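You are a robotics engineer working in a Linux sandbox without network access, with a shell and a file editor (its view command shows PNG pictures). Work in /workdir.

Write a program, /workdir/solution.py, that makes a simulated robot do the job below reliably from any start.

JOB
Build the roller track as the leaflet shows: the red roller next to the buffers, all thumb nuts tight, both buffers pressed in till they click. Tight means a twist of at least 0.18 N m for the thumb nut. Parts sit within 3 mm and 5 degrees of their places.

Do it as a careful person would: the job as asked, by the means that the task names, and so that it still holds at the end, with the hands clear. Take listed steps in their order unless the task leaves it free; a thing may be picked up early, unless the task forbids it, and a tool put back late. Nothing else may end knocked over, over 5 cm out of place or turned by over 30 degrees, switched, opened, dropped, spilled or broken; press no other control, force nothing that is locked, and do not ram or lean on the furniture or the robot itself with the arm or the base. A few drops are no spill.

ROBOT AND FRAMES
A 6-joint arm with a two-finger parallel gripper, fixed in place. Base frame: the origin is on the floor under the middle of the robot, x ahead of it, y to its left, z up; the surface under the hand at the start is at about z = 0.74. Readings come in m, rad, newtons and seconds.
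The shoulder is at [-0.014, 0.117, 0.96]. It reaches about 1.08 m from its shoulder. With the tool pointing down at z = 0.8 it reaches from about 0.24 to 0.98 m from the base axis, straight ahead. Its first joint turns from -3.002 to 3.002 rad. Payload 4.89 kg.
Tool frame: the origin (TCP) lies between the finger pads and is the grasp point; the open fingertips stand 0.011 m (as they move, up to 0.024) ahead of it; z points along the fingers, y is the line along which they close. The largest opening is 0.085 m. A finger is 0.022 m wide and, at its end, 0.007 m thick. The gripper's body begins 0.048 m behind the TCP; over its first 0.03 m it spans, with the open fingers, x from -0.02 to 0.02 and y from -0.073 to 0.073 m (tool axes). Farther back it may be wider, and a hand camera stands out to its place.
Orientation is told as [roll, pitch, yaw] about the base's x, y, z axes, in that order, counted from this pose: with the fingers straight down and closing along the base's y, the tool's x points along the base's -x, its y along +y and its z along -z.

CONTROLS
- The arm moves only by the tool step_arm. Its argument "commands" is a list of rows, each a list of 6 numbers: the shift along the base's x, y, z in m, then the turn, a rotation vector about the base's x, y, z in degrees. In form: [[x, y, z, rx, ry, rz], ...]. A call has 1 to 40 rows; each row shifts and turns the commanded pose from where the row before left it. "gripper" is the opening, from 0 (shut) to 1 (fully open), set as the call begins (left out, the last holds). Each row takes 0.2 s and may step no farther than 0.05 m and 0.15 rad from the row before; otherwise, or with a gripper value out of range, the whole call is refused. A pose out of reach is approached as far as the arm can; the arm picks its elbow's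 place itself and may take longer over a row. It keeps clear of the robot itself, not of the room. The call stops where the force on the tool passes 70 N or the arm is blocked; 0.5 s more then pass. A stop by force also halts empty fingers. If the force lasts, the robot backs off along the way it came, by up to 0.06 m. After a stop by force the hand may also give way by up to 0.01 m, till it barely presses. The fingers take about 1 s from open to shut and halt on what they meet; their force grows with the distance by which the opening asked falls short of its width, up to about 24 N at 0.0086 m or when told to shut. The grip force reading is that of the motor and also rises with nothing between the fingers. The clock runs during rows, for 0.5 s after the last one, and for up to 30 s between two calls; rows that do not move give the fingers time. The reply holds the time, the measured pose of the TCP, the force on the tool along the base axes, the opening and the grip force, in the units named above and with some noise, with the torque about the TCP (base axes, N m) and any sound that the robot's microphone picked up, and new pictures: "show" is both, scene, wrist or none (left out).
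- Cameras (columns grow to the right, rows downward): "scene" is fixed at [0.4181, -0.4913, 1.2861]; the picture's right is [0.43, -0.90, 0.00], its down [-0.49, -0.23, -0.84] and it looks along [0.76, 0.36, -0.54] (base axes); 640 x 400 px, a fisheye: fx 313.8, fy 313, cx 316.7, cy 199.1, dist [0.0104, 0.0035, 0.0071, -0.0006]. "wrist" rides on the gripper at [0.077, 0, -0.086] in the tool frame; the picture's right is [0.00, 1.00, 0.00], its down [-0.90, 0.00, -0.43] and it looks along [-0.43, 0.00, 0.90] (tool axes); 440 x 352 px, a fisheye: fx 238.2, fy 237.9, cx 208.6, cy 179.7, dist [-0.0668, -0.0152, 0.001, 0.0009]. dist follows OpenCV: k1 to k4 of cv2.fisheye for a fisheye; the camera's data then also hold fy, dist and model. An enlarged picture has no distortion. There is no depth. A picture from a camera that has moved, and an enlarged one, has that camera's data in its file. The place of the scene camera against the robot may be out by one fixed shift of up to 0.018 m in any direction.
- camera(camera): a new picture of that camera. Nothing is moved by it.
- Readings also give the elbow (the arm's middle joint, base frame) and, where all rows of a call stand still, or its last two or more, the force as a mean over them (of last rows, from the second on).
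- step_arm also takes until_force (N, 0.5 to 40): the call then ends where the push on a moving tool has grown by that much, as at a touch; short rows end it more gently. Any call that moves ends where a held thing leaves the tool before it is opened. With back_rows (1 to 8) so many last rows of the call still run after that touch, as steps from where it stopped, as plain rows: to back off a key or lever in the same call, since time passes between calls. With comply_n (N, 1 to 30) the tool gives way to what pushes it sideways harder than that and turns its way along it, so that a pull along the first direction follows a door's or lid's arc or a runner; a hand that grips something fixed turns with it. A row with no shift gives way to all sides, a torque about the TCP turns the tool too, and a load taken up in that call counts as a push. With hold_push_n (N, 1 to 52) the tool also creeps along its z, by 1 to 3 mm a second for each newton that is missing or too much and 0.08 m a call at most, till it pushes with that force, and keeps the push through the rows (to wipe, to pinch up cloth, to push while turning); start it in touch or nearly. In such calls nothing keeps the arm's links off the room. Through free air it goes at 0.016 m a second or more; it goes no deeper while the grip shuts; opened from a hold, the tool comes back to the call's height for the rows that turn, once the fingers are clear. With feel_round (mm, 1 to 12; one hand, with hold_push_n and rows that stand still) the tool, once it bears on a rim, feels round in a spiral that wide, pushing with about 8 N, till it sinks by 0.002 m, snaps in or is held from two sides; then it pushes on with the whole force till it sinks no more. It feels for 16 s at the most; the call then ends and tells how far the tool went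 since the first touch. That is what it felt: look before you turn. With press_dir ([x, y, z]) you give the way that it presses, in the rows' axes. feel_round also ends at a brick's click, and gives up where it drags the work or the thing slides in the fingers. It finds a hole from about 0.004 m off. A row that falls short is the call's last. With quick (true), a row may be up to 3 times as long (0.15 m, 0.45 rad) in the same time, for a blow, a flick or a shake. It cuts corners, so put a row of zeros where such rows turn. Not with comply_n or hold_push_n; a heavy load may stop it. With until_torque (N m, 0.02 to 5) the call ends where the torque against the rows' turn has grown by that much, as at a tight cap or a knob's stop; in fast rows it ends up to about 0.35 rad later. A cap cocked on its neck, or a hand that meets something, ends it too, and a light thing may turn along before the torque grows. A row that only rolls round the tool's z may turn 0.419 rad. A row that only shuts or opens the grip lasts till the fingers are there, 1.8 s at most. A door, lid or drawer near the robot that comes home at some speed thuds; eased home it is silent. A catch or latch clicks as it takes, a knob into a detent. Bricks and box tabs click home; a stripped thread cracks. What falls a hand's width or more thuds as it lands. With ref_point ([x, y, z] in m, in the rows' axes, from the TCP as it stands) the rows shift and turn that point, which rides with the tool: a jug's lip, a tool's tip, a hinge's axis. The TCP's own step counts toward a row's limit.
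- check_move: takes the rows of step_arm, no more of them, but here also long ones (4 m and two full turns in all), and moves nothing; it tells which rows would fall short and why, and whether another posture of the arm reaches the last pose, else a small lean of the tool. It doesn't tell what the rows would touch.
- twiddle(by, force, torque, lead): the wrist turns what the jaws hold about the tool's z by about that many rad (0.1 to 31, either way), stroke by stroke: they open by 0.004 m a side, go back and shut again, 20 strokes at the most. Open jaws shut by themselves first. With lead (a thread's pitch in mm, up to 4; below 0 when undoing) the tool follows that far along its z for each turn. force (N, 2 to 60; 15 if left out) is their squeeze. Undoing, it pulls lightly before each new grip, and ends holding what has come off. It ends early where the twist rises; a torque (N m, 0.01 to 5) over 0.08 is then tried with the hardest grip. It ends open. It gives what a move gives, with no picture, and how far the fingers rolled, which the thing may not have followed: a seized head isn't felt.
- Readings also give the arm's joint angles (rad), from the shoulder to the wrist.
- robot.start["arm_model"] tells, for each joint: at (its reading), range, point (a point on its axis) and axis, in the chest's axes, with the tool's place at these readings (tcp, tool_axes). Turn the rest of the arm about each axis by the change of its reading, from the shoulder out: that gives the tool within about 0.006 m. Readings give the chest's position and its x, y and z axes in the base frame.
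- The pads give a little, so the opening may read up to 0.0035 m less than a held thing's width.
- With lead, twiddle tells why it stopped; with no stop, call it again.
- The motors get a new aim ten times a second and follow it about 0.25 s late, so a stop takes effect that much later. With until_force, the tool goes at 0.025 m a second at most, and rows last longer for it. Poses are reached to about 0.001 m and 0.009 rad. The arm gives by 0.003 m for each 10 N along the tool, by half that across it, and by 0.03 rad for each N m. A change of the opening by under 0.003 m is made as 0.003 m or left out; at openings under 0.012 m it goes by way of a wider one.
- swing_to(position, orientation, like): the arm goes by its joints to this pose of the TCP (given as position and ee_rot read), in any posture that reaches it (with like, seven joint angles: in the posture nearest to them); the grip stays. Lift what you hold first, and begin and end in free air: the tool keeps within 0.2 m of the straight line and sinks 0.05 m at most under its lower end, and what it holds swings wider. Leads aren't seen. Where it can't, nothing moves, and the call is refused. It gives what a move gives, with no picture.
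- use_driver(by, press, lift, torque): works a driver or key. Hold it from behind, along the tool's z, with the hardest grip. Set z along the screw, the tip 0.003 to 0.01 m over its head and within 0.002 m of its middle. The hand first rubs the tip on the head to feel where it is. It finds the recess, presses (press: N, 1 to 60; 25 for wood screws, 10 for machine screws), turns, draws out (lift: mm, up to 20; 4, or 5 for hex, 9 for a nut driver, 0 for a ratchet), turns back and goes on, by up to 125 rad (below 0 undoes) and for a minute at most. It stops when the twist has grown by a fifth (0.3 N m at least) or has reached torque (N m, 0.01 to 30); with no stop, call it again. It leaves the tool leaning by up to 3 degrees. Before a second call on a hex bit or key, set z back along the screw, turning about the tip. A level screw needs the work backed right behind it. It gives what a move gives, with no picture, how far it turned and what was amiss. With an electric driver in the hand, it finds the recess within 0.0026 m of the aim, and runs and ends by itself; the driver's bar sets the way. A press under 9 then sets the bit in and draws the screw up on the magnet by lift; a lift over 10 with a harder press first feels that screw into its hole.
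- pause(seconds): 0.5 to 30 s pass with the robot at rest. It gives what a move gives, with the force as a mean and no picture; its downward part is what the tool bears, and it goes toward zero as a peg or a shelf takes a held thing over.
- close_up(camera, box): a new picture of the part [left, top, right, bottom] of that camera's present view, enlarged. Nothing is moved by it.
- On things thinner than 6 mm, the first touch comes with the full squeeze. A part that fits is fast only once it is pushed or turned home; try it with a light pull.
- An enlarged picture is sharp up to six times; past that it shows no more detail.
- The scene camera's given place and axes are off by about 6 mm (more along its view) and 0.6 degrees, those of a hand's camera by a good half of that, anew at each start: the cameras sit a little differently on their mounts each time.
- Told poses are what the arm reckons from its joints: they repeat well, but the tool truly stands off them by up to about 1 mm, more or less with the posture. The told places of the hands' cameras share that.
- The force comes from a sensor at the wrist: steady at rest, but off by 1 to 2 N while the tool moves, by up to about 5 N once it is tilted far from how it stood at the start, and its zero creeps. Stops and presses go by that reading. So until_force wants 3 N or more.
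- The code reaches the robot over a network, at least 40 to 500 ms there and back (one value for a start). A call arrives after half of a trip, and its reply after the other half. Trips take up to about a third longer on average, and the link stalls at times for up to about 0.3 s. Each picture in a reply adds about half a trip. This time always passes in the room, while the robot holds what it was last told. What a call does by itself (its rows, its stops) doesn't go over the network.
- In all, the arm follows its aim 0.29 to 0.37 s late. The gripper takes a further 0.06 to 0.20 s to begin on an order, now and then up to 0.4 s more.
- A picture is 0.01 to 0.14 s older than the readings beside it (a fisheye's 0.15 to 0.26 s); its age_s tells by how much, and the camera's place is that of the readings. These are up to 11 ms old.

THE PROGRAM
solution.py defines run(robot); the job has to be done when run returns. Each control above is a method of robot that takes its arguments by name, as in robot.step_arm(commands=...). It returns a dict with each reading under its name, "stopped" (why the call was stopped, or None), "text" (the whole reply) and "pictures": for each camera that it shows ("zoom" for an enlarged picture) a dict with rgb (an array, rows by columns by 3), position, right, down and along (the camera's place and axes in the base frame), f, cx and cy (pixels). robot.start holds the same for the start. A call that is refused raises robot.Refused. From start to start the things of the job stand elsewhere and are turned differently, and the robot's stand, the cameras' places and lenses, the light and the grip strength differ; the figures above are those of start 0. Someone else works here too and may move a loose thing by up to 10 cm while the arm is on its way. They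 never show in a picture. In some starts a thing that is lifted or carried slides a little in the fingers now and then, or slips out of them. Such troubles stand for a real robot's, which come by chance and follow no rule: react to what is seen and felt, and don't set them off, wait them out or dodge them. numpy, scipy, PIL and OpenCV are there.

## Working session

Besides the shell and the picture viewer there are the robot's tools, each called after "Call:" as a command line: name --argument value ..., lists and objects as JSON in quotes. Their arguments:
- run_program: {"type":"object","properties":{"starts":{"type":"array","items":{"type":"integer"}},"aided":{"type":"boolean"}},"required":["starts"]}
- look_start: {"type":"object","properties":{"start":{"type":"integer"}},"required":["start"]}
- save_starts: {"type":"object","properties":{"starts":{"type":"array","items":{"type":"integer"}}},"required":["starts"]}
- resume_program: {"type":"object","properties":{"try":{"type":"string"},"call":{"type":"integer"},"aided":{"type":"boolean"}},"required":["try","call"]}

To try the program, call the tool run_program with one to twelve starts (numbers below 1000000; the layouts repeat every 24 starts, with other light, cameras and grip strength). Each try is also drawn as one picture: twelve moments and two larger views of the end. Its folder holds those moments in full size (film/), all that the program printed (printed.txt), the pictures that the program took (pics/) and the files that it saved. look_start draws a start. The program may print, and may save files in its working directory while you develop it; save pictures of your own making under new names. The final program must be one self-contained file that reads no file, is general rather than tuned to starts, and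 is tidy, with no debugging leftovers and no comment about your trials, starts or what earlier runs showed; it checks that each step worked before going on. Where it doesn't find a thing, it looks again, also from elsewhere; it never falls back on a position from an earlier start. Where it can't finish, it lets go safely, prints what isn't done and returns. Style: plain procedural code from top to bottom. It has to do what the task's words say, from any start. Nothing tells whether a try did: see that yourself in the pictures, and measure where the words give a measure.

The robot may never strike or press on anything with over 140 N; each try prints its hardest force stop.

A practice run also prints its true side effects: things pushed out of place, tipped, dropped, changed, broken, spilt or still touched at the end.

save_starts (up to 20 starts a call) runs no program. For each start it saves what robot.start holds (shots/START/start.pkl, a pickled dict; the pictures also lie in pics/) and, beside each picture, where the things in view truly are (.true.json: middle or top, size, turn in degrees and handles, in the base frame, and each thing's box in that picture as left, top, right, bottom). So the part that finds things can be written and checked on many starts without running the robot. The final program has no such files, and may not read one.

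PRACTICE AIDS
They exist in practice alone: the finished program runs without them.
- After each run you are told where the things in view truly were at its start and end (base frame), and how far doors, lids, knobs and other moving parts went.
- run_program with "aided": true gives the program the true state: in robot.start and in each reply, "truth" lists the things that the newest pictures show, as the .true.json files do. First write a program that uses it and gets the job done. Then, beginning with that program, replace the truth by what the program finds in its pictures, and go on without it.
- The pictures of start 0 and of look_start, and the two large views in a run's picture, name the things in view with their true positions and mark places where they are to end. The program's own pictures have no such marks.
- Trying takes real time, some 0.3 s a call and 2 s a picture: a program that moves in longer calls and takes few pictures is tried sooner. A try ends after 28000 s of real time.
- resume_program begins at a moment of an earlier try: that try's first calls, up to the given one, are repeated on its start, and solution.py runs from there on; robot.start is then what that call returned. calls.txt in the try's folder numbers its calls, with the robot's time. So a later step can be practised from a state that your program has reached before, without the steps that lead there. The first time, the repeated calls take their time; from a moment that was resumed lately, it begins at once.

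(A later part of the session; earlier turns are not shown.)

```bash
cd /workdir && ls . src dev && wc -l src/* && cat src/a_core.py src/b_shapes.py
```

```text
.:
__pycache__
build.sh
dev
m.png
m2.png
pics
runs
shots
solution.py
src
start0
truths.py

dev:
base0.py
conv.py
data.py
drops.py
ed.py
exp1.py
exp2.py
exp3.py
exp4.py
geo1.py
geo2.py
geo3.py
hmap.py
hook.py
lay.py
lg.sh
lib.py
mont.py
mounts.pkl
odd.sh
ortho0.py
refit.py
restore.py
resume.py
show.py
stats.py
t1.py
t2.py
t3.py
vis.py
x0.npy
x_survey.py

src:
a_core.py
b_shapes.py
c_vision.py
d_plan.py
e_job.py
  141 src/a_core.py
  118 src/b_shapes.py
  285 src/c_vision.py
  300 src/d_plan.py
  332 src/e_job.py
 1176 total
"""Builds the roller track: steel rollers, red roller, guide rails, thumb nuts, buffers.

Everything is found with the wrist camera. Poses are 4 x 4 matrices in the base frame, lengths are in metres.
"""
from types import SimpleNamespace

import cv2
import numpy as np
from scipy.spatial.transform import Rotation

# The arm and the hand.
FINGERS_DOWN = np.diag([-1.0, 1.0, -1.0])
ARM_LENGTH, WRIST_SIDE, WRIST_STEP, HAND_LENGTH = 0.816, 0.134, 0.1, 0.242
ROLL_LIMIT = 2.95
FULL_OPENING = 0.085
STILL = [0.0] * 6

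# The map of the bench.
CELL = 0.0025
MAP_CORNER = np.array([-0.15, -1.15])
MAP_SHAPE = (580, 920)
LEVELS = np.array([0, 8, 17, 25, 32, 46, 53, 62, 78, 100, 125, 150, 175, 200, 225, 250, 275, 300]) / 1000

# Colours as ranges of log(red / green), log(blue / green) and brightness, where the mat's brightness is 1.
MAT_COLOUR = np.array([0.75, 1.0, 0.79])
COLOURS = {
    'mat': [(-0.42, -0.19), (-0.38, -0.13), (0.42, 9)],
    'grey': [(-0.15, 0.12), (-0.25, 0.14), (0.55, 9)],
    'black': [(-0.19, 0.15), (-0.9, 0.3), (-1, 0.8)],
    'wood': [(0.12, 0.5), (-0.8, -0.22), (0.15, 9)],
    'yellow': [(-0.05, 0.4), (-9, -0.72), (0.3, 9)],
    'orange': [(0.45, 1.05), (-9, -0.58), (0.35, 9)],
    'red': [(0.65, 9), (-0.52, 0.05), (0.3, 9)],
    'blue': [(-9, -0.15), (0.12, 9), (0.2, 9)],
}


# ---------------------------------------------------------------- geometry

def pose(shift=(0, 0, 0), turn=(0, 0, 0)):
    """A pose from a position and a rotation vector or matrix."""
    m = np.eye(4)
    m[:3, :3] = Rotation.from_rotvec(turn).as_matrix() if np.ndim(turn) == 1 else turn
    m[:3, 3] = shift
    return m


def inverse(m):
    return np.linalg.inv(m)


def apply(m, points):
    return np.asarray(points) @ m[:3, :3].T + m[:3, 3]


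def unit(v):
    return v / np.maximum(np.linalg.norm(v, axis=-1, keepdims=True), 1e-12)


def about(axis, angle):
    """A turn about the x, y or z axis."""
    return pose(turn=angle * np.eye(3)['xyz'.index(axis)])


def raised(m, height):
    return pose((0, 0, height)) @ m


def hand_pose(position, yaw, tilt=0.0):
    """The tool with its fingers down, then tilted towards the direction yaw; the camera is on the side behind."""
    return pose(position) @ about('z', yaw) @ about('y', -tilt) @ pose(turn=FINGERS_DOWN)


def polar(job, point):
    """Bearing and distance of a point from the arm's first axis."""
    x, y = point[:2] - job.shoulder[:2]
    return np.arctan2(y, x), np.hypot(x, y)


def from_polar(job, bearing, radius, z):
    return np.array([job.shoulder[0] + radius * np.cos(bearing), job.shoulder[1] + radius * np.sin(bearing), z])


def posture(job, tool):
    """The arm at a tool pose: its pan and wrist angles, the places of its three wrist joints, and how much reach is left."""
    centre = apply(tool, [0, 0, -HAND_LENGTH])
    bearing, radius = polar(job, centre)
    pan = bearing - np.arcsin(min(WRIST_SIDE / radius, 1.0))
    wrist = Rotation.from_matrix(about('z', -pan)[:3, :3] @ tool[:3, :3] @ FINGERS_DOWN).as_euler('YXZ')
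    joints = apply(pose(centre) @ about('z', pan) @ about('y', wrist[0]),
                   [[0, 0, 0], [-WRIST_STEP, 0, 0], [-WRIST_STEP, -WRIST_SIDE, 0]])
    span = np.linalg.norm(joints[2] - job.shoulder)
    spare = min(ARM_LENGTH - span, span - 0.2, ROLL_LIMIT - abs(wrist[2]), 1.25 - abs(wrist[1]), 1.25 - wrist[0])
    return SimpleNamespace(angles=np.r_[pan, wrist], joints=joints, spare=spare)


def sweep(job, first, last):
    """Tool poses from first to last, round the arm's first axis, with the wrist turning within its limits."""
    ends = [np.r_[polar(job, m[:3, 3]), m[2, 3], posture(job, m).angles] for m in (first, last)]
    change = np.abs(ends[1] - ends[0])
    count = int(max(np.linalg.norm(last[:3, 3] - first[:3, 3]) / 0.04, change[3:].sum() / 0.14)) + 1
    poses = []
    for bearing, radius, z, pan, *wrist in np.linspace(*ends, count + 1)[1:]:
        turn = about('z', pan)[:3, :3] @ Rotation.from_euler('YXZ', wrist).as_matrix() @ FINGERS_DOWN
        poses.append(pose(from_polar(job, bearing, radius, z), turn))
    return poses


# ---------------------------------------------------------------- moving

def note(job, reply):
    """Keeps the readings of a reply. If the fingers have lost their part, it will be looked for under them."""
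    job.tool = pose(reply['position'], Rotation.from_euler('xyz', reply['ee_rot']).as_matrix() @ FINGERS_DOWN)
    job.width = reply['grip_width']
    if job.held and job.width < job.held.width - 0.005:
        job.leads[job.held.kind.name].insert(0, np.r_[job.tool[:2, 3], job.table + job.held.kind.height])
        job.held = None
    return reply


def move(job, poses, step=0.045, **options):
    """Takes the tool through the poses. Returns whether it got to the last."""
    rows, aim = [], job.tool
    for target in poses:
        shift = target[:3, 3] - aim[:3, 3]
        turn = Rotation.from_matrix(target[:3, :3] @ aim[:3, :3].T).as_rotvec()
        count = int(max(np.linalg.norm(shift) / step, np.linalg.norm(turn) / 0.145)) + 1
        rows += np.diff(np.round(np.linspace(0, np.r_[shift, np.degrees(turn)], count + 1), 4), axis=0).tolist()
        aim = target
    rows += [STILL] * 3
    for first in range(0, len(rows), 40):
        reply = note(job, job.robot.step_arm(commands=np.round(rows[first:first + 40], 4).tolist(), **options))
        if reply['stopped']:
            return False
    return np.linalg.norm((job.tool - aim)[:3, 3]) < 0.004


def set_opening(job, width):
    note(job, job.robot.step_arm(commands=[STILL], gripper=float(np.clip(width / FULL_OPENING, 0, 1))))


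# ---------------------------------------------------------------- shapes

def box(low, high):
    return np.array([[x, y, z] for x in (low[0], high[0]) for y in (low[1], high[1]) for z in (low[2], high[2])])


def lathe(axis, profile, centre=(0, 0, 0), sides=48):
    """The corners of a round body about the x or z axis, from (place along the axis, radius) pairs."""
    angles = np.arange(sides) * 2 * np.pi / sides
    rings = [np.c_[np.full(sides, at), radius * np.cos(angles), radius * np.sin(angles)] for at, radius in profile]
    return np.roll(np.vstack(rings), -'xyz'.index(axis) // 2, axis=1) + centre


def flat_rim(centre, radius, up=1, way=-1):
    """A round edge on a face that looks up or down: points, the face's normals, and the ways into the dark."""
    ring = lathe('z', [(0, 1.0)], sides=36)
    return np.stack([centre + radius * ring, np.tile([0, 0, up], (36, 1)), way * ring])


def cap_rim(x):
    """The edge between a roller's tube and its black end cap, in the same form."""
    ring = lathe('x', [(0, 1.0)], sides=96)
    return np.stack([[x, 0, 0] + 0.015 * ring, ring, np.tile([np.sign(x), 0, 0], (96, 1))])


def patch(length, width, ends=0.15):
    """What a part looks like from above, as (x0, x1, y0, y1, weight) boxes: its colour inside and not around."""
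    x, y = length / 2, width / 2
    return [(-x, x, -y, y, 1.0), (-x, x, y + 0.004, y + 0.01, -0.4), (-x, x, -y - 0.01, -y - 0.004, -0.4),
            (x + 0.004, x + 0.01, -y, y, -ends), (-x - 0.01, -x - 0.004, -y, y, -ends)]


def roller(name, colour):
    tube = 'steel' if colour == 'grey' else colour
    pieces = [(tube, lathe('x', [(-0.066, 0.015), (0.066, 0.015)]))]
    for end in (-1, 1):
        pieces += [(None, lathe('x', [(0.0655 * end, 0.015), (0.07 * end, 0.015)])),
                   ('steel', lathe('x', [(0.069 * end, 0.003), (0.083 * end, 0.003)], sides=24))]
    return SimpleNamespace(name=name, colour=colour, pattern=patch(0.132, 0.028), headings=36, height=0.024,
                           pieces=pieces, rims=[('steel', cap_rim(x)) for x in (-0.066, 0.066)], axis=0,
                           rests=[pose((0, 0, 0.015)), pose((0, 0, CRADLE_Z))])


# Each part has its origin in its middle; a round one is round about its axis. Its colour is looked for at height over
# the bench. rests lists the poses in which it may stand or lie there.
NUT_ON_SIDE, NUT_ON_HEAD, RAIL_ON_SIDE = about('y', np.pi / 2), about('y', np.pi), about('x', np.pi / 2)
LIFTS = (0.004, 0.02, 0.036, 0.052, 0.068)
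CRADLE_Z, CRADLE_BAY = 0.026, box((-0.066, -0.038, 0), (0.066, 0.038, 0))
STEEL_ROLLER = roller('steel roller', 'grey')
RED_ROLLER = roller('red roller', 'red')
ROLLERS = (STEEL_ROLLER, RED_ROLLER)
AXLE_ENDS = np.array([[-0.083, 0, 0], [0.083, 0, 0]])
RAIL = SimpleNamespace(name='guide rail', colour='yellow', pattern=patch(0.3, 0.018), headings=120, height=0.008,
                       pieces=[('yellow', box((-0.15, -0.009, -0.008), (0.15, 0.009, 0.008)))], axis=None,
                       rims=[('yellow', flat_rim((x, 0, 0.008 * up), 0.0035, up)) for x in (-0.1, 0.1) for up in (-1, 1)],
                       rests=[pose((0, 0, 0.008)), raised(RAIL_ON_SIDE, 0.009)])
NUT = SimpleNamespace(name='thumb nut', colour='black', pattern=patch(0.024, 0.024, 0.4), headings=2, height=0.008,
                      pieces=[('black', lathe('z', [(-0.004, 0.0123), (0.008, 0.0123)])),
                              ('yellow', lathe('z', [(-0.008, 0.007), (-0.003, 0.007)]))], axis=2,
                      rims=[('black', flat_rim((0, 0, 0.008), 0.0032)), ('yellow', flat_rim((0, 0, -0.008), 0.0032, -1)),
                            ('yellow', flat_rim((0, 0, -0.008), 0.007, -1, 1))],
                      rests=[pose((0, 0, 0.008)), raised(NUT_ON_HEAD, 0.008),
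                             *(raised(about('z', k * np.pi / 4) @ NUT_ON_SIDE, 0.0125) for k in range(8))])
BUFFER = SimpleNamespace(name='buffer', colour='orange', pattern=patch(0.044, 0.019), headings=18, height=0.01,
                         pieces=[('orange', lathe('x', [(0.0228, 0.0081), (0.016, 0.01), (-0.0228, 0.01)])),
                                 ('grey', lathe('x', [(-0.0225, 0.003), (-0.033, 0.003), (-0.0343, 0.002)]))],
                         axis=0, rims=[], rests=[pose((0, 0, 0.01)), pose((0, 0, 0.01), (0, 0, np.pi)),
                                                 pose((0, 0, 0.0375), (0, -np.pi / 2, 0))])

# The frame and the leaflet have their origins on the bench. The frame's x points to the buffers.
SLOT_X, SLOT_Z = (-0.125, -0.075, -0.025, 0.025, 0.075, 0.125), 0.036
STUD_X, STUD_Y, STUD_TOP, RAIL_Z = 0.1, 0.081, 0.07, 0.052
SOCKET_X, SOCKET_Y, SOCKET_Z = 0.1625, 0.036, 0.024
THREAD_RUN, NUT_TWIST = 0.0055, 0.26
FRAME = SimpleNamespace(name='frame', colour='blue', headings=90, height=0.028, rims=[],
                        pieces=[('blue', box((-0.175, 0.072, 0.004), (0.175, 0.09, 0.044))),
                                ('blue', box((-0.175, -0.09, 0.004), (0.175, -0.072, 0.044))),
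                                ('blue', box((0.15, -0.072, 0.004), (0.175, 0.072, 0.024))),
                                ('blue', box((-0.175, -0.072, 0.004), (-0.15, 0.072, 0.024)))],
                        pattern=[(-0.175, 0.175, 0.072, 0.09, 0.25), (-0.175, 0.175, -0.09, -0.072, 0.25),
                                 (0.15, 0.175, -0.09, 0.09, 0.25), (-0.175, -0.15, -0.09, 0.09, 0.25),
                                 (-0.13, 0.13, -0.05, 0.05, -1.0)])
LEAFLET = SimpleNamespace(name='leaflet', colour='mat', headings=180, height=0.0,
                          pieces=[(None, box((-0.21, -0.097 * (1 - t), 0), (0.21, 0.097 * (1 - t), 0.265 * (t + 0.05))))
                                  for t in np.arange(0, 1, 0.05)],
                          pattern=[(-0.21, 0.21, -0.11, -0.099, 0.5), (-0.21, 0.21, -0.095, -0.084, -0.5),
                                   (-0.21, 0.21, -0.08, 0.05, -1.0), (0.215, 0.235, -0.097, -0.07, 0.25),
                                   (-0.235, -0.215, -0.097, -0.07, 0.25), (0.19, 0.21, -0.097, -0.07, -0.25),
                                   (-0.21, -0.19, -0.097, -0.07, -0.25)])


# The lower half of a ball that holds one of the wrist's joints.
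WRIST_BALL = 0.062 * lathe('z', [(0, 1.0), (-0.7, 0.7), (-1.0, 0.1)], sides=8)


def finger_tip(opening):
    """How far the fingertips stand ahead of the TCP."""
    return np.sqrt(0.0571 ** 2 - (opening / 2 - 0.0058) ** 2) - 0.0327


def hand_pieces(opening):
    """The hand as clouds of points in the tool's axes, each with the room that it wants around it."""
    tip, half = finger_tip(opening), opening / 2
    sections = [(0.011, half, half + 0.0065, tip), (0.011, half, half + 0.0065, tip - 0.038),
                (0.007, half, half + 0.012, tip - 0.005), (0.008, half, half + 0.02, tip - 0.03),
                (0.014, half, half + 0.02, tip - 0.03), (0.018, half - 0.003, half + 0.031, tip - 0.045),
                (0.018, half - 0.003, half + 0.031, tip - 0.045), (0.021, 0.0, 0.062 + 0.13 * opening, -0.068)]
    pieces = []
    for first, second, margin in zip(sections[::2], sections[1::2], (0.004, 0.004, 0.008, 0.012)):
        cloud = np.array([[x, y, z] for thick, inner, outer, z in np.linspace(first, second, 5)
                          for x in (-thick, 0, thick) for y in np.linspace(inner, outer, 3)])
        pieces += [(cloud, margin), (cloud * [1, -1, 1], margin)]
    pieces.append((np.vstack([box((-0.021, -y, -0.078), (0.021, y, -0.05)) for y in (0.0, 0.02, 0.04)]), 0.012))
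    pieces.append((lathe('z', [(z, 0.042) for z in np.arange(-0.08, -0.2, -0.025)], sides=16), 0.02))
    pieces.append((np.vstack([box((x, -0.02, -0.122), (x + 0.035, 0.02, -0.083)) for x in (0.04, 0.075)]), 0.02))
    return pieces
```

```bash
cd /workdir && cat src/c_vision.py
```

```text
# ---------------------------------------------------------------- pictures

def make_view(job, picture):
    """A picture with its camera's data. The first picture sets the camera's place on the hand and the colour balance."""
    u, _, vt = np.linalg.svd(np.column_stack([picture['right'], picture['down'], picture['along']]))
    rgb = cv2.GaussianBlur(picture['rgb'].astype(np.float32), (0, 0), 0.6)
    if job.gain is None:
        green = (rgb[..., 1] > 1.15 * rgb[..., 0]) & (rgb[..., 1] > 1.08 * rgb[..., 2]) & (rgb[..., 1] > 40)
        job.gain = (MAT_COLOUR / np.median(rgb[green], axis=0)).astype(np.float32)
        job.eye = apply(inverse(job.tool), picture['position'])
    dist = picture.get('dist')
    return SimpleNamespace(told=pose(apply(job.tool, job.eye), u @ vt), rgb=rgb * job.gain, tool=job.tool,
                           opening=job.width, focal=np.array([picture['f'], picture.get('fy', picture['f'])]),
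                           centre=np.array([picture['cx'], picture['cy']]) - (0 if dist is None else 0.5), dist=dist)


def to_pixels(view, points):
    """Where points given in the camera's axes fall in the picture."""
    if view.dist is None:
        return view.centre + view.focal * points[..., :2] / np.maximum(points[..., 2:], 1e-3)
    radius = np.maximum(np.hypot(points[..., 0], points[..., 1]), 1e-9)
    angle = np.minimum(np.arctan2(radius, points[..., 2]), 1.4)
    bent = angle * np.polyval([*view.dist[::-1], 1], angle ** 2)
    return view.centre + view.focal * points[..., :2] * (bent / radius)[..., None]


def project(job, view, points):
    return to_pixels(view, apply(inverse(view.told @ job.mount), points))


def sample(image, pixels):
    """The image at a two-dimensional array of places; zero outside."""
    return cv2.remap(image, pixels.astype(np.float32), None, cv2.INTER_LINEAR)


def has_colour(rgb, colour):
    """How well pixels match one of COLOURS, from 0 to 1."""
    logs = np.log(rgb + 0.02)
    features = logs[..., 0] - logs[..., 1], logs[..., 2] - logs[..., 1], rgb.max(-1)
    inside = [np.minimum(value - low, high - value) for value, (low, high) in zip(features, COLOURS[colour])]
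    return np.clip(0.5 + np.min(inside, axis=0) / 0.06, 0, 1)


def clear_pixels(job, view, load=None):
    """1 where the picture shows the room, 0 where the hand, its load or the lens's rim is in the way."""
    clear = np.ones(view.rgb.shape[:2], np.float32)
    for cloud in [cloud for cloud, _ in hand_pieces(view.opening)[:-2]] + ([] if load is None else [load]):
        hull = cv2.convexHull(np.rint(project(job, view, apply(view.tool, cloud))).astype(np.int32))
        cv2.fillConvexPoly(clear, hull, 0)
        cv2.polylines(clear, [hull], True, 0, int(0.025 * view.focal[0]))
    if view.dist is not None:
        rows, columns = np.indices(clear.shape)
        clear[np.hypot(columns - view.centre[0], rows - view.centre[1]) > 0.92 * view.focal[0]] = 0
    return clear


def snap(job):
    return make_view(job, job.robot.camera(camera='wrist')['pictures']['wrist'])


def zoom(job, points):
    """An enlarged picture of the part of the wrist camera's view that holds the points."""
    lens = job.lens
    pixels = project(job, lens, apply(lens.tool @ inverse(job.tool), points))
    size = np.array(lens.rgb.shape[1::-1])
    low, high = np.clip(pixels.min(0), 0, size), np.clip(pixels.max(0), 0, size)
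    half = np.clip(0.55 * (high - low).max() + 12, 36, size.min() / 2)
    middle = np.clip((low + high) / 2, half, size - half)
    area = [int(value) for value in np.r_[middle - half, middle + half]]
    return make_view(job, job.robot.close_up(camera='wrist', box=area)['pictures']['zoom'])


def viewing_pose(job, point, yaw, tilt, distance, aside=0.0):
    """A tool pose from which the camera sees the point at that distance, clear of the fingers."""
    return hand_pose(point, yaw, tilt) @ pose(-job.eye - distance * unit(np.array([-0.2, aside, 1.0])))


# ---------------------------------------------------------------- finding things

def map_points(z):
    i, j = np.indices(MAP_SHAPE)
    return np.dstack([MAP_CORNER[0] + CELL * i, MAP_CORNER[1] + CELL * j, np.full(MAP_SHAPE, z)])


def to_cells(points):
    return np.clip(np.rint((points[..., :2] - MAP_CORNER) / CELL).astype(int), 0, np.array(MAP_SHAPE) - 1)


def mosaic(job, views, colour, points):
    """How much of a colour the views show at the points, steep views counting most."""
    total, weights = np.zeros((2, *points.shape[:2]), np.float32)
    for view in views:
        pixels = project(job, view, points)
        steepness = unit(view.told[:3, 3] - points)[..., 2]
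        weight = sample(clear_pixels(job, view), pixels) * steepness ** 8
        total += weight * sample(has_colour(view.rgb, colour), pixels)
        weights += weight
    return total / (weights + 0.002)


def search(job, kind, views, near=None, within=0.0, least=0.3):
    """Where the kind's pattern shows on the bench, as (score, pose) pairs, best first."""
    points = map_points(job.table + kind.height)
    size = int(np.hypot(*np.abs(kind.pattern).max(0)[[1, 3]]) / CELL) + 6
    if near is not None:
        low, high = to_cells(near + np.array([[-1], [1]]) * (within + size * CELL))
        points = points[low[0]:high[0] + 1, low[1]:high[1] + 1]
    colours = mosaic(job, views, kind.colour, points)
    i, j = (np.indices((2 * size + 1,) * 2) - size) * CELL
    best, headings = np.full((2, *colours.shape), -1.0)
    for yaw in np.arange(kind.headings) * (2 if kind is LEAFLET else 1) * np.pi / kind.headings:
        x, y = i * np.cos(yaw) + j * np.sin(yaw), j * np.cos(yaw) - i * np.sin(yaw)
        kernel = 0
        for x0, x1, y0, y1, weight in kind.pattern:
            inside = np.clip(0.5 + np.minimum(np.minimum(x - x0, x1 - x), np.minimum(y - y0, y1 - y)) / CELL, 0, 1)
            kernel = kernel + weight * inside / inside.sum()
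        score = cv2.filter2D(colours, -1, kernel, borderType=cv2.BORDER_CONSTANT)
        headings[score > best] = yaw
        best = np.maximum(best, score)
    if near is not None:
        best[np.linalg.norm(points[..., :2] - near[:2], axis=-1) > within] = -1
    else:
        best[~job.bench] = -1
    found = []
    x0, x1, y0, y1, _ = kind.pattern[0]
    while best.max() > least and len(found) < 12:
        cell = np.unravel_index(best.argmax(), best.shape)
        place = pose(points[cell]) @ about('z', headings[cell])
        found.append((best[cell], place))
        local = np.abs(apply(inverse(place), points))
        best[(local[..., 0] < 1.6 * x1) & (local[..., 1] < 1.6 * abs(y1))] = -1
    return found


def outline(kind, eye, step):
    """The edges of a part as seen from eye: points, normals square to the line of sight, colour, whether a rim."""
    ahead = unit(unit(corners(kind) - eye).mean(0))
    across = unit(np.cross(ahead, [0.3, 0.5, 0.1]))
    cones, edges = [], []
    for colour, piece in kind.pieces:
        seen = (piece - eye) @ np.c_[across, np.cross(ahead, across), ahead]
        flat = (seen[:, :2] / np.maximum(seen[:, 2:], 1e-3)).astype(np.float32)
        first = piece[cv2.convexHull(flat, returnPoints=False)[:, 0]]
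        last = np.roll(first, -1, axis=0)
        normals = unit(np.cross(first - eye, last - eye))
        normals *= -np.sign(normals @ (piece.mean(0) - eye))[:, None]
        cones.append(normals)
        run = np.r_[0, np.cumsum(np.linalg.norm(unit(last - eye) - unit(first - eye), axis=1))]
        stops = np.arange(step / 2, run[-1], step)
        side = np.searchsorted(run, stops) - 1
        share = ((stops - run[side]) / np.diff(run)[side])[:, None]
        edges.append((first[side] + share * (last - first)[side], normals[side], colour))
    shown = []
    for own, (points, normals, colour) in zip(cones, edges):
        if colour is not None:
            free = np.ones(len(points), bool)
            for cone in cones:
                free &= cone is own or (unit(points - eye) @ cone.T).max(1) > step / 2
            shown.append((points[free], normals[free], colour, False))
    for colour, (points, faces, ways) in kind.rims:
        normals = unit(np.cross(np.cross(faces, ways), points - eye))
        normals *= np.sign((normals * ways).sum(1))[:, None]
        facing = (unit(eye - points) * faces).sum(1) > 0.35
        shown.append((points[facing], normals[facing], colour, True))
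    return shown


def corners(kind):
    return np.vstack([piece for _, piece in kind.pieces])


def measure_edges(job, kind, place, view, clear, reach):
    """Looks along the normals of the outline for the real edges.

    Returns rows of point, normal, distance to the edge (NaN where there is none), a pixel's size, and 1 for a rim.
    """
    to_camera = inverse(view.told @ job.mount) @ place
    eye = inverse(to_camera)[:3, 3]
    rows = [np.zeros((0, 9))]
    for points, normals, colour, rim in outline(kind, eye, 3 / view.focal[0]):
        if len(points):
            pixels = to_pixels(view, apply(to_camera, points))
            keep = (sample(clear, pixels[None])[0] > 0.99) & (np.minimum(pixels, clear.shape[::-1] - pixels) > 7).all(1)
            points, normals = points[keep], normals[keep]
        if not len(points):
            continue
        pixel = np.linalg.norm(points - eye, axis=1) / view.focal[0]
        count = int(max(2 * reach / np.median(pixel), 4))
        offsets = 0.5 * pixel[:, None] * np.arange(-count - 6, count + 7)
        line = sample(view.rgb, to_pixels(view, apply(to_camera, points[:, None] + offsets[..., None] * normals[:, None])))
        inner, outer = line[:, :-12], line[:, 12:]
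        if rim:
            gate = np.clip((0.8 - outer.max(-1) / (inner.max(-1) + 0.01)) / 0.2, 0, 1) * (outer.max(-1) > 0.005)
            gate = gate * (colour == 'steel' or (has_colour(inner, 'yellow') > 0.5) == (colour == 'yellow'))
        elif colour == 'steel':
            gate = np.where(inner.sum(-1) > outer.sum(-1), 1.0, 0.6) * (outer.max(-1) > 0.005)
        elif colour == 'black':
            gate = (inner.max(-1) < 0.8) * (inner.sum(-1) < 0.85 * outer.sum(-1))
        elif colour == 'blue':
            gate = has_colour(inner, colour) * has_colour(outer / (outer.max(-1, keepdims=True) + 0.01), 'mat')
        else:
            gate = has_colour(inner, colour) * (1 - has_colour(outer, colour)) * (outer.max(-1) > 0.005)
        change = np.linalg.norm(line[:, 7:-5] - line[:, 5:-7], axis=2)
        sharp = np.maximum(change - cv2.blur(change, (21, 1), borderType=cv2.BORDER_REPLICATE), 0)
        strength = np.sqrt(sharp) * gate * (1 - 0.3 * np.linspace(-1, 1, 2 * count + 1) ** 2)
        each = np.arange(len(points))
        peak = np.clip(strength.argmax(1), 2, 2 * count - 2)
        peak += np.stack([change[each, peak + k] for k in (-1, 0, 1)]).argmax(0) - 1
        before, at, after = (change[each, peak + k] for k in (-1, 0, 1))
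        fine = np.clip(0.5 * (before - after) / np.minimum(before - 2 * at + after, -1e-6), -1, 1)
        distance = np.where(strength.max(1) > 0.08, 0.5 * pixel * (peak + fine - count), np.nan)
        rows.append(np.c_[points, normals, distance, pixel, np.full(len(points), rim)])
    return np.vstack(rows)


def as_vector(m):
    return np.r_[m[:3, 3], Rotation.from_matrix(m[:3, :3]).as_rotvec()]


def fit(job, kind, guess, views, freedom, reach=0.008, calibrate=False, load=None):
    """Fits a part's outline to the views. freedom says how far it may lie off guess, along and about its own axes.

    With calibrate, the camera's place on the hand is fitted too. Returns the pose and the share of the outline found.
    """
    place = guess
    masks = [clear_pixels(job, view, load) for view in views]
    trust = 1 / np.maximum(np.r_[freedom, np.repeat([0.01, 0.02], 3) * calibrate], 1e-8) ** 2
    for reach in np.geomspace(reach, 0.0015, 6):
        edges = [measure_edges(job, kind, place, view, clear, reach) for view, clear in zip(views, masks)]
        slopes, gaps, weights = [], [], []
        for view, rows in zip(views, edges):
            rows = rows[~np.isnan(rows[:, 6])]
            points, normals = rows[:, :3], rows[:, 3:6]
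            to_camera = inverse(view.told @ job.mount) @ place
            facing = normals @ to_camera[:3, :3].T
            slopes.append(np.c_[normals, np.cross(points, normals), -facing, -np.cross(apply(to_camera, points), facing)])
            gaps.append(rows[:, 6])
            weights.append(20 / (len(rows) + 20) / (0.0001 + 0.25 * rows[:, 7]) ** 2)
        slopes, gaps, weights = np.vstack(slopes), np.concatenate(gaps), np.concatenate(weights)
        gone = np.r_[as_vector(inverse(guess) @ place), as_vector(job.mount) * calibrate]
        step = np.zeros(12)
        for tolerance in (1.0, 0.5, 0.3, 0.3):
            weighted = slopes.T * weights / (1 + ((gaps - slopes @ step) / (tolerance * reach)) ** 2)
            step = np.linalg.solve(weighted @ slopes + np.diag(trust), weighted @ gaps - trust * gone)
        place = place @ pose(step[:3], step[3:6])
        if calibrate:
            job.mount = job.mount @ pose(step[6:9], step[9:])
    return place, min(share_found(rows) for rows in edges)


def share_found(edges):
    """The share of an outline that a view bears out, allowing for a small error in the camera's told place."""
    normals, gaps, rim = edges[:, 3:6], edges[:, 6], edges[:, 8] > 0
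    seen = ~np.isnan(gaps)
    shift = np.linalg.solve(normals[seen].T @ normals[seen] + 3 * np.eye(3), normals[seen].T @ gaps[seen])
    hits = np.abs(gaps - normals @ shift) < 0.0005 + 0.5 * edges[:, 7]
    share = hits.sum() / (len(edges) + 5)
    return min(share, hits[rim].mean() + 0.3) if rim.sum() > 15 else share


def freedom_of(kind, place, leaning):
    """How far a part may be off along and about its own axes: in every way if it leans, else only on the level."""
    upright = np.abs(place[2, :3]) > 0.9
    freedom = np.r_[0.03 * (leaning | ~upright), 0.4 * (leaning | upright)]
    if kind.axis is not None:
        freedom[3 + kind.axis] = 0
    return freedom


def identify(job, kind, spot, views):
    """Fits a part to two views of a spot of its colour, as resting on the bench or else as leaning on something."""
    sight = np.mean([view.told[:3, 3] for view in views], axis=0) - spot[:3, 3]
    best = SimpleNamespace(merit=-1.0)
    for along, lift in [(along, 0) for along in (0, 0.012, -0.012, 0.024, -0.024)] + [(0, lift) for lift in LIFTS]:
        for rest in kind.rests:
            height = rest[2, 3] + lift
            guess = pose(sight * (height - kind.height) / sight[2]) @ spot @ pose((along, 0, 0), rest[:3, :3])
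            place, share = fit(job, kind, guess, views, freedom_of(kind, guess, lift > 0))
            if share - 0.1 * (lift > 0) > best.merit:
                best = SimpleNamespace(kind=kind, place=place, leaning=lift > 0, views=views, merit=share - 0.1 * (lift > 0))
        if best.merit > 0.78:
            break
    return best
```

```bash
cd /workdir && cat src/d_plan.py
```

```text
# ---------------------------------------------------------------- keeping clear of things

def footprint(points, margin=0.0):
    """The cells of the map under a convex body."""
    mask = np.zeros(MAP_SHAPE, np.uint8)
    hull = cv2.convexHull(to_cells(points)[:, ::-1].astype(np.int32))
    cv2.fillConvexPoly(mask, hull, 1)
    if margin:
        cv2.polylines(mask, [hull], True, 1, int(2 * margin / CELL))
    return mask > 0


def distance_to(mask):
    return cv2.distanceTransform((~mask).astype(np.uint8), cv2.DIST_L2, 5) * CELL


def carve(job, view):
    """Lowers the map wherever the camera sees through to the mat or to something known to be low."""
    floor = np.ones(view.rgb.shape[:2], np.float32)
    for colour, height in (('blue', 0.045), ('red', 0.045), ('wood', 0.031), ('yellow', 0.016), ('mat', 0.0)):
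        floor[has_colour(view.rgb, colour) > 0.5] = height
    floor[clear_pixels(job, view) == 0] = 1
    floor[[0, -1]] = floor[:, [0, -1]] = 1
    floor = cv2.dilate(floor, np.ones((2, 2)))
    ground = map_points(job.table)
    near = job.bench & (np.linalg.norm(ground[..., :2] - view.told[:2, 3], axis=-1) < 0.55)
    for level in LEVELS:
        cells = near & (job.heights > level)
        pixels = np.rint(project(job, view, ground[cells] + [0, 0, level])).astype(int)
        column, row = np.clip(pixels, 0, np.array(floor.shape[::-1]) - 1).T
        job.heights[cells] = np.where(floor[row, column] <= level, level, job.heights[cells])


def assembly(job, parts_count=False):
    """The frame with the parts that sit in it. Unless they count too, these only hide some of its outline."""
    bodies = [(step.seat, *step.kind.pieces[0]) for step in job.steps if step.done]
    fitted = [(colour if parts_count else None, apply(seat, body)) for seat, colour, body in bodies]
    return SimpleNamespace(pieces=FRAME.pieces + fitted, rims=[])


def measure_room(job, ignore=None):
    """For each level, how far every cell is from anything higher; the body ignore doesn't count."""
    heights = job.heights.copy()
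    bodies = [] if job.leaflet is None else [apply(job.leaflet, piece) for _, piece in LEAFLET.pieces]
    if bodies:
        heights[footprint(bodies[0], 0.01)] = 0
    if job.frame is not None:
        heights[footprint(apply(job.frame, corners(FRAME)), 0.006)] = 0
        bodies += [apply(job.frame, piece) for _, piece in assembly(job).pieces]
        bodies += [apply(job.frame, lathe('z', [(STUD_TOP, 0.004)], (x, y, 0), 8))
                   for x in (-STUD_X, STUD_X) for y in (-STUD_Y, STUD_Y)]
    if ignore is not None:
        heights[footprint(ignore, 0.005)] = 0
    for body in bodies:
        under = footprint(body)
        heights[under] = np.maximum(heights[under], body[:, 2].max() - job.table)
    job.room = np.stack([np.minimum(distance_to(heights > level), 0.3) - distance_to(heights <= level)
                         for level in LEVELS])


def room_at(job, points, headroom=0.0):
    level = np.searchsorted(LEVELS, points[:, 2] - job.table - headroom, 'right') - 1
    return job.room[(np.maximum(level, 0), *to_cells(points).T)]


def crowding(job, tool, pieces):
    """How near the arm and the hand's pieces come to things: 0 is clear, 1 a touch, inf out of reach."""
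    arm = posture(job, tool)
    if arm.spare < 0:
        return np.inf
    forearm = np.linspace(arm.joints[2], job.shoulder, 12)[1:4] + [0, 0, 0.015]
    balls = [((np.vstack([arm.joints, forearm])[:, None] + WRIST_BALL).reshape(-1, 3), 0.025)]
    total = 0.0
    for points, margin in balls + [(apply(tool, cloud), margin) for cloud, margin in pieces]:
        lowest = points[:, 2].min() - job.table
        if lowest < 0.0012:
            return np.inf
        gap = min(room_at(job, points, margin / 2).min(), 2 * lowest)
        total += np.clip(1 - gap / margin, 0, 2.5) ** 2
    return total


def load_points(job):
    """Points all over the held part, in the tool's axes."""
    low, high = corners(job.held.kind).min(0), corners(job.held.kind).max(0)
    slices = [box((x, *low[1:]), (x, *high[1:])) for x in np.linspace(low[0], high[0], 13)]
    return apply(job.held.place, np.vstack(slices))


def travel(job, goal):
    """Goes to a pose by the lowest and shortest way that is clear. Returns whether it got there."""
    pieces = hand_pieces(job.width) + ([(load_points(job), 0.015)] if job.held else [])
    routes = []
    for height in (0.0, 0.15, 0.23, 0.37):
        for radius in (1.2, 0.72, 0.56):
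            z = max(job.table + height, job.tool[2, 3], goal[2, 3]) if height else None
            stops = [job.tool, *(waypoint(job, end, z, radius) for end in (job.tool, goal) if height), goal]
            path = [m for first, last in zip(stops, stops[1:]) for m in sweep(job, first, last)]
            cost = 0.02 * len(path) + 2 * height
            if not routes or cost < min(routes)[0]:
                routes.append((cost + sum(min(crowding(job, m, pieces), 100) for m in path), len(routes), path))
    return move(job, min(routes)[2])


def waypoint(job, end, z, radius):
    """The pose end at the height z, drawn in to the radius, or farther if the arm's reach asks for it."""
    bearing, distance = polar(job, end[:3, 3])
    for distance in min(distance, radius) - np.arange(0, 0.3, 0.02):
        stop = pose(from_polar(job, bearing, distance, z), end[:3, :3])
        if np.linalg.norm(posture(job, stop).joints[2] - job.shoulder) < ARM_LENGTH - 0.005:
            break
    return stop


def go_and_look(job, point, unlike=None, distances=(0.32, 0.42), yaws=None):
    """Takes a picture of a point from a free place that has it in sight, and from another side than the view unlike."""
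    bearing, _ = polar(job, point)
    pieces = hand_pieces(job.width) + ([(load_points(job), 0.015)] if job.held else [])
    choices = []
    for yaw in bearing + np.radians([-60, -30, 0, 30, 60]) if yaws is None else yaws:
        for tilt in np.radians([0, 12, 24, 36]):
            for distance in distances:
                tool = viewing_pose(job, point, yaw, tilt, distance)
                sight = unit(apply(tool, job.eye) - point)
                hidden = room_at(job, point + np.outer(np.arange(0.07, 0.3, 0.02), sight)) < 0.012
                cost = crowding(job, tool, pieces) + 0.3 * hidden.sum() + tilt + 2 * distance
                cost += 0.05 * abs(posture(job, tool).angles[3] - posture(job, job.tool).angles[3])
                if unlike is not None:
                    cost += 10 * max(0.33 - np.linalg.norm(sight - unit(unlike.told[:3, 3] - point)), 0)
                choices.append((cost, len(choices), tool))
    if min(choices)[0] < np.inf:
        travel(job, min(choices)[2])
    return snap(job)


# ---------------------------------------------------------------- looking over the bench

def survey(job):
    """Takes pictures all over the mat, from other places each time, and never leaves the space above it."""
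    shift = (0.0, 0.5, 0.25, 0.75)[job.surveys % 4]
    job.surveys += 1
    stations = [hand_pose(from_polar(job, bearing, radius, job.table + 0.37), bearing, tilt)
                for radius, tilt in ((0.53 - 0.12 * shift, 0.15 - 0.2 * shift), (0.78 - 0.05 * shift, 0.24))
                for bearing in np.radians(20 * (np.arange(-5, 6) + shift))]
    ground = map_points(job.table)
    views = [snap(job)]
    while True:
        mat = cv2.erode((mosaic(job, views[-1:], 'mat', ground) > 0.7).astype(np.uint8), np.ones((9, 9))) > 0
        job.bench = footprint(ground[mat | job.bench])
        inside = distance_to(~job.bench)
        ahead = [(np.linalg.norm(tool[:3, 3] - job.tool[:3, 3]), i) for i, tool in enumerate(stations)
                 if inside[tuple(to_cells(tool[:3, 3]))] > 0.08]
        if not ahead:
            break
        travel(job, stations.pop(min(ahead)[1]))
        views.append(snap(job))
    job.views = views
    draw_map(job)


def draw_map(job):
    """Works out from the survey how high things may stand on each cell, and where the leaflet is."""
    job.heights = np.where(job.bench, LEVELS[-1], np.minimum(1.5 * distance_to(job.bench), LEVELS[-1]))
    job.heights[~job.bench & (np.linalg.norm(map_points(0)[..., :2] - job.shoulder[:2], axis=-1) < 0.5)] = 0
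    for view in job.views:
        carve(job, view)
    leaflets = search(job, LEAFLET, job.views, least=0.55)
    job.leaflet = leaflets[0][1] if leaflets else job.leaflet
    job.leads = {}
    measure_room(job)


def find_frame(job):
    """Finds the frame, and calibrates the wrist camera on it from several sides. Returns whether that worked."""
    for _ in range(3):
        survey(job)
        for _, spot in search(job, FRAME, job.views, least=0.55)[:1]:
            job.frame = raised(spot, -FRAME.height)
            if look_at_frame(job, rough=True) and calibrate(job):
                draw_map(job)
                return True
    return False


def calibrate(job):
    """Fits the camera's place on the hand and the bench's height, and tells the frame's ends apart."""
    middle = apply(job.frame, [0, 0, 0.02])
    bearing, _ = polar(job, middle)
    views = []
    for yaw, tilt, distance, aside in ((80, 0, 0.31, -0.3), (80, 10, 0.2, 0), (0, 25, 0.31, 0), (0, 0, 0.42, 0.3),
                                       (-80, 25, 0.31, -0.2), (-100, 0, 0.2, 0), (-160, -10, 0.31, 0)):
        tool = viewing_pose(job, middle, bearing + np.radians(yaw), np.radians(tilt), distance, aside)
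        if crowding(job, tool, hand_pieces(job.width)) < 1:
            travel(job, tool)
            views.append(snap(job))
    if len(views) < 3:
        return False
    job.frame, _ = fit(job, assembly(job), job.frame, views, (0.02, 0.02, 0.01, 0, 0, 0.1), 0.012, calibrate=True)
    if abs(job.frame[2, 3] - job.table) < 0.005:
        job.frame[2, 3] = job.table
    job.frame, share = fit(job, assembly(job), job.frame, views, (0.03, 0.03, 0, 0, 0, 0.2), 0.004, calibrate=True)
    if share < 0.4:
        job.mount = np.eye(4)
        return False
    job.table = job.frame[2, 3]
    if socket_contrast(job, views, -SOCKET_X) > socket_contrast(job, views, SOCKET_X):
        job.frame = job.frame @ about('z', np.pi)
    return True


def socket_contrast(job, views, x):
    """How much darker the places for two sockets in the frame's end bar at x look than the bar beside them."""
    points = apply(job.frame, [[[x, side * y, SOCKET_Z] for side in (-1, 1)] for y in (SOCKET_Y, 0.65 * SOCKET_Y)])
    total = 0.0
    for view in views:
        pixels = project(job, view, points)
        socket, bar = sample(view.rgb.sum(-1), pixels) + 0.01
        total += (sample(clear_pixels(job, view), pixels).min(0) * (1 - socket / bar)).sum()
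    return total


def look_at_frame(job, rough=False):
    """Measures where the frame stands now, looking around for it if it has been moved. Returns the view or None."""
    for distance in (0.3, 0.42, 0.32, 0.36):
        measure_room(job)
        yaws = np.arctan2(job.frame[1, 0], job.frame[0, 0]) + np.array([-0.5, 0.5]) * np.pi
        view = go_and_look(job, apply(job.frame, [0, 0, 0.02]), distances=[distance], yaws=yaws)
        load = load_points(job) if job.held else None
        freedom = (0.02, 0.02, 0.01 * rough, 0, 0, 0.1)
        place, share = fit(job, assembly(job), job.frame, [view], freedom, load=load)
        spots = search(job, FRAME, [view], job.frame[:3, 3], 0.16, 0.1) if share < 0.6 else []
        for _, spot in spots[:1]:
            guess = raised(spot, -FRAME.height) @ about('z', np.pi * (spot[:2, 0] @ job.frame[:2, 0] < 0))
            place, share = max((place, share), fit(job, assembly(job), guess, [view], freedom, load=load),
                               key=lambda result: result[1])
        if share > 0.45:
            shift = np.linalg.norm(place[:2, 3] - job.frame[:2, 3])
            job.frame = pose([*place[:2, 3], job.table], place[:3, :3])
            if shift < 0.02:
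                measure_room(job)
                return view
    return None


def may_be_loose(job, kind, place):
    """Whether a find is on the bench within reach, and neither a drawing on the leaflet nor a fitted part."""
    if job.leaflet is not None and (np.abs(apply(inverse(job.leaflet), place[:3, 3])[:2]) < (0.21, 0.097)).all():
        return False
    seats = [job.frame @ step.seat for step in job.steps if step.done and step.kind is kind]
    if any(np.linalg.norm((seat - place)[:2, 3]) < 0.015 for seat in seats):
        return False
    return job.bench[tuple(to_cells(place[:3, 3]))] and polar(job, place[:3, 3])[1] < 1.13


def inspect(job, kind, point):
    """Looks from two sides for a loose part near the point. Returns it or None."""
    for _ in range(2):
        first = go_and_look(job, point)
        spots = [(np.linalg.norm(spot[:2, 3] - point[:2]) - 0.2 * score, i, spot)
                 for i, (score, spot) in enumerate(search(job, kind, [first], point, 0.14, 0.4))
                 if may_be_loose(job, kind, spot)]
        if not spots:
            return None
        spot = min(spots)[2]
        far, point = np.linalg.norm(spot[:2, 3] - point[:2]) > 0.04, spot[:3, 3]
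        if not far:
            break
    around = apply(spot, corners(kind) * 1.1)
    zooms = [zoom(job, around)]
    second = go_and_look(job, point, unlike=first)
    zooms.append(zoom(job, around))
    part = identify(job, kind, spot, zooms)
    for view in (first, second):
        carve(job, view)
    return part if part.merit > 0.55 else None


def find_part(job, kind):
    """Finds a loose part of a kind, those on the frame first and then the nearest. Returns it or None."""
    for attempt in range(3):
        if attempt:
            survey(job)
        if kind.name not in job.leads:
            ranked = [(-1 if on_frame(job, spot[:3, 3]) else polar(job, spot[:3, 3])[1], score, spot[:3, 3])
                      for score, spot in search(job, kind, job.views) if may_be_loose(job, kind, spot)]
            ranked.sort(key=lambda lead: lead[0] if lead[1] > 0.55 else 3 - lead[1])
            job.leads[kind.name] = [point for _, _, point in ranked[:8]]
        leads = job.leads[kind.name]
        while leads:
            part = inspect(job, kind, leads.pop(0))
            if part:
                leads[:] = [point for point in leads if np.linalg.norm(point[:2] - part.place[:2, 3]) > 0.025]
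                return part
    return None


def on_frame(job, point):
    return (np.abs(apply(inverse(job.frame), point)[:2]) < (0.185, 0.1)).all()
```

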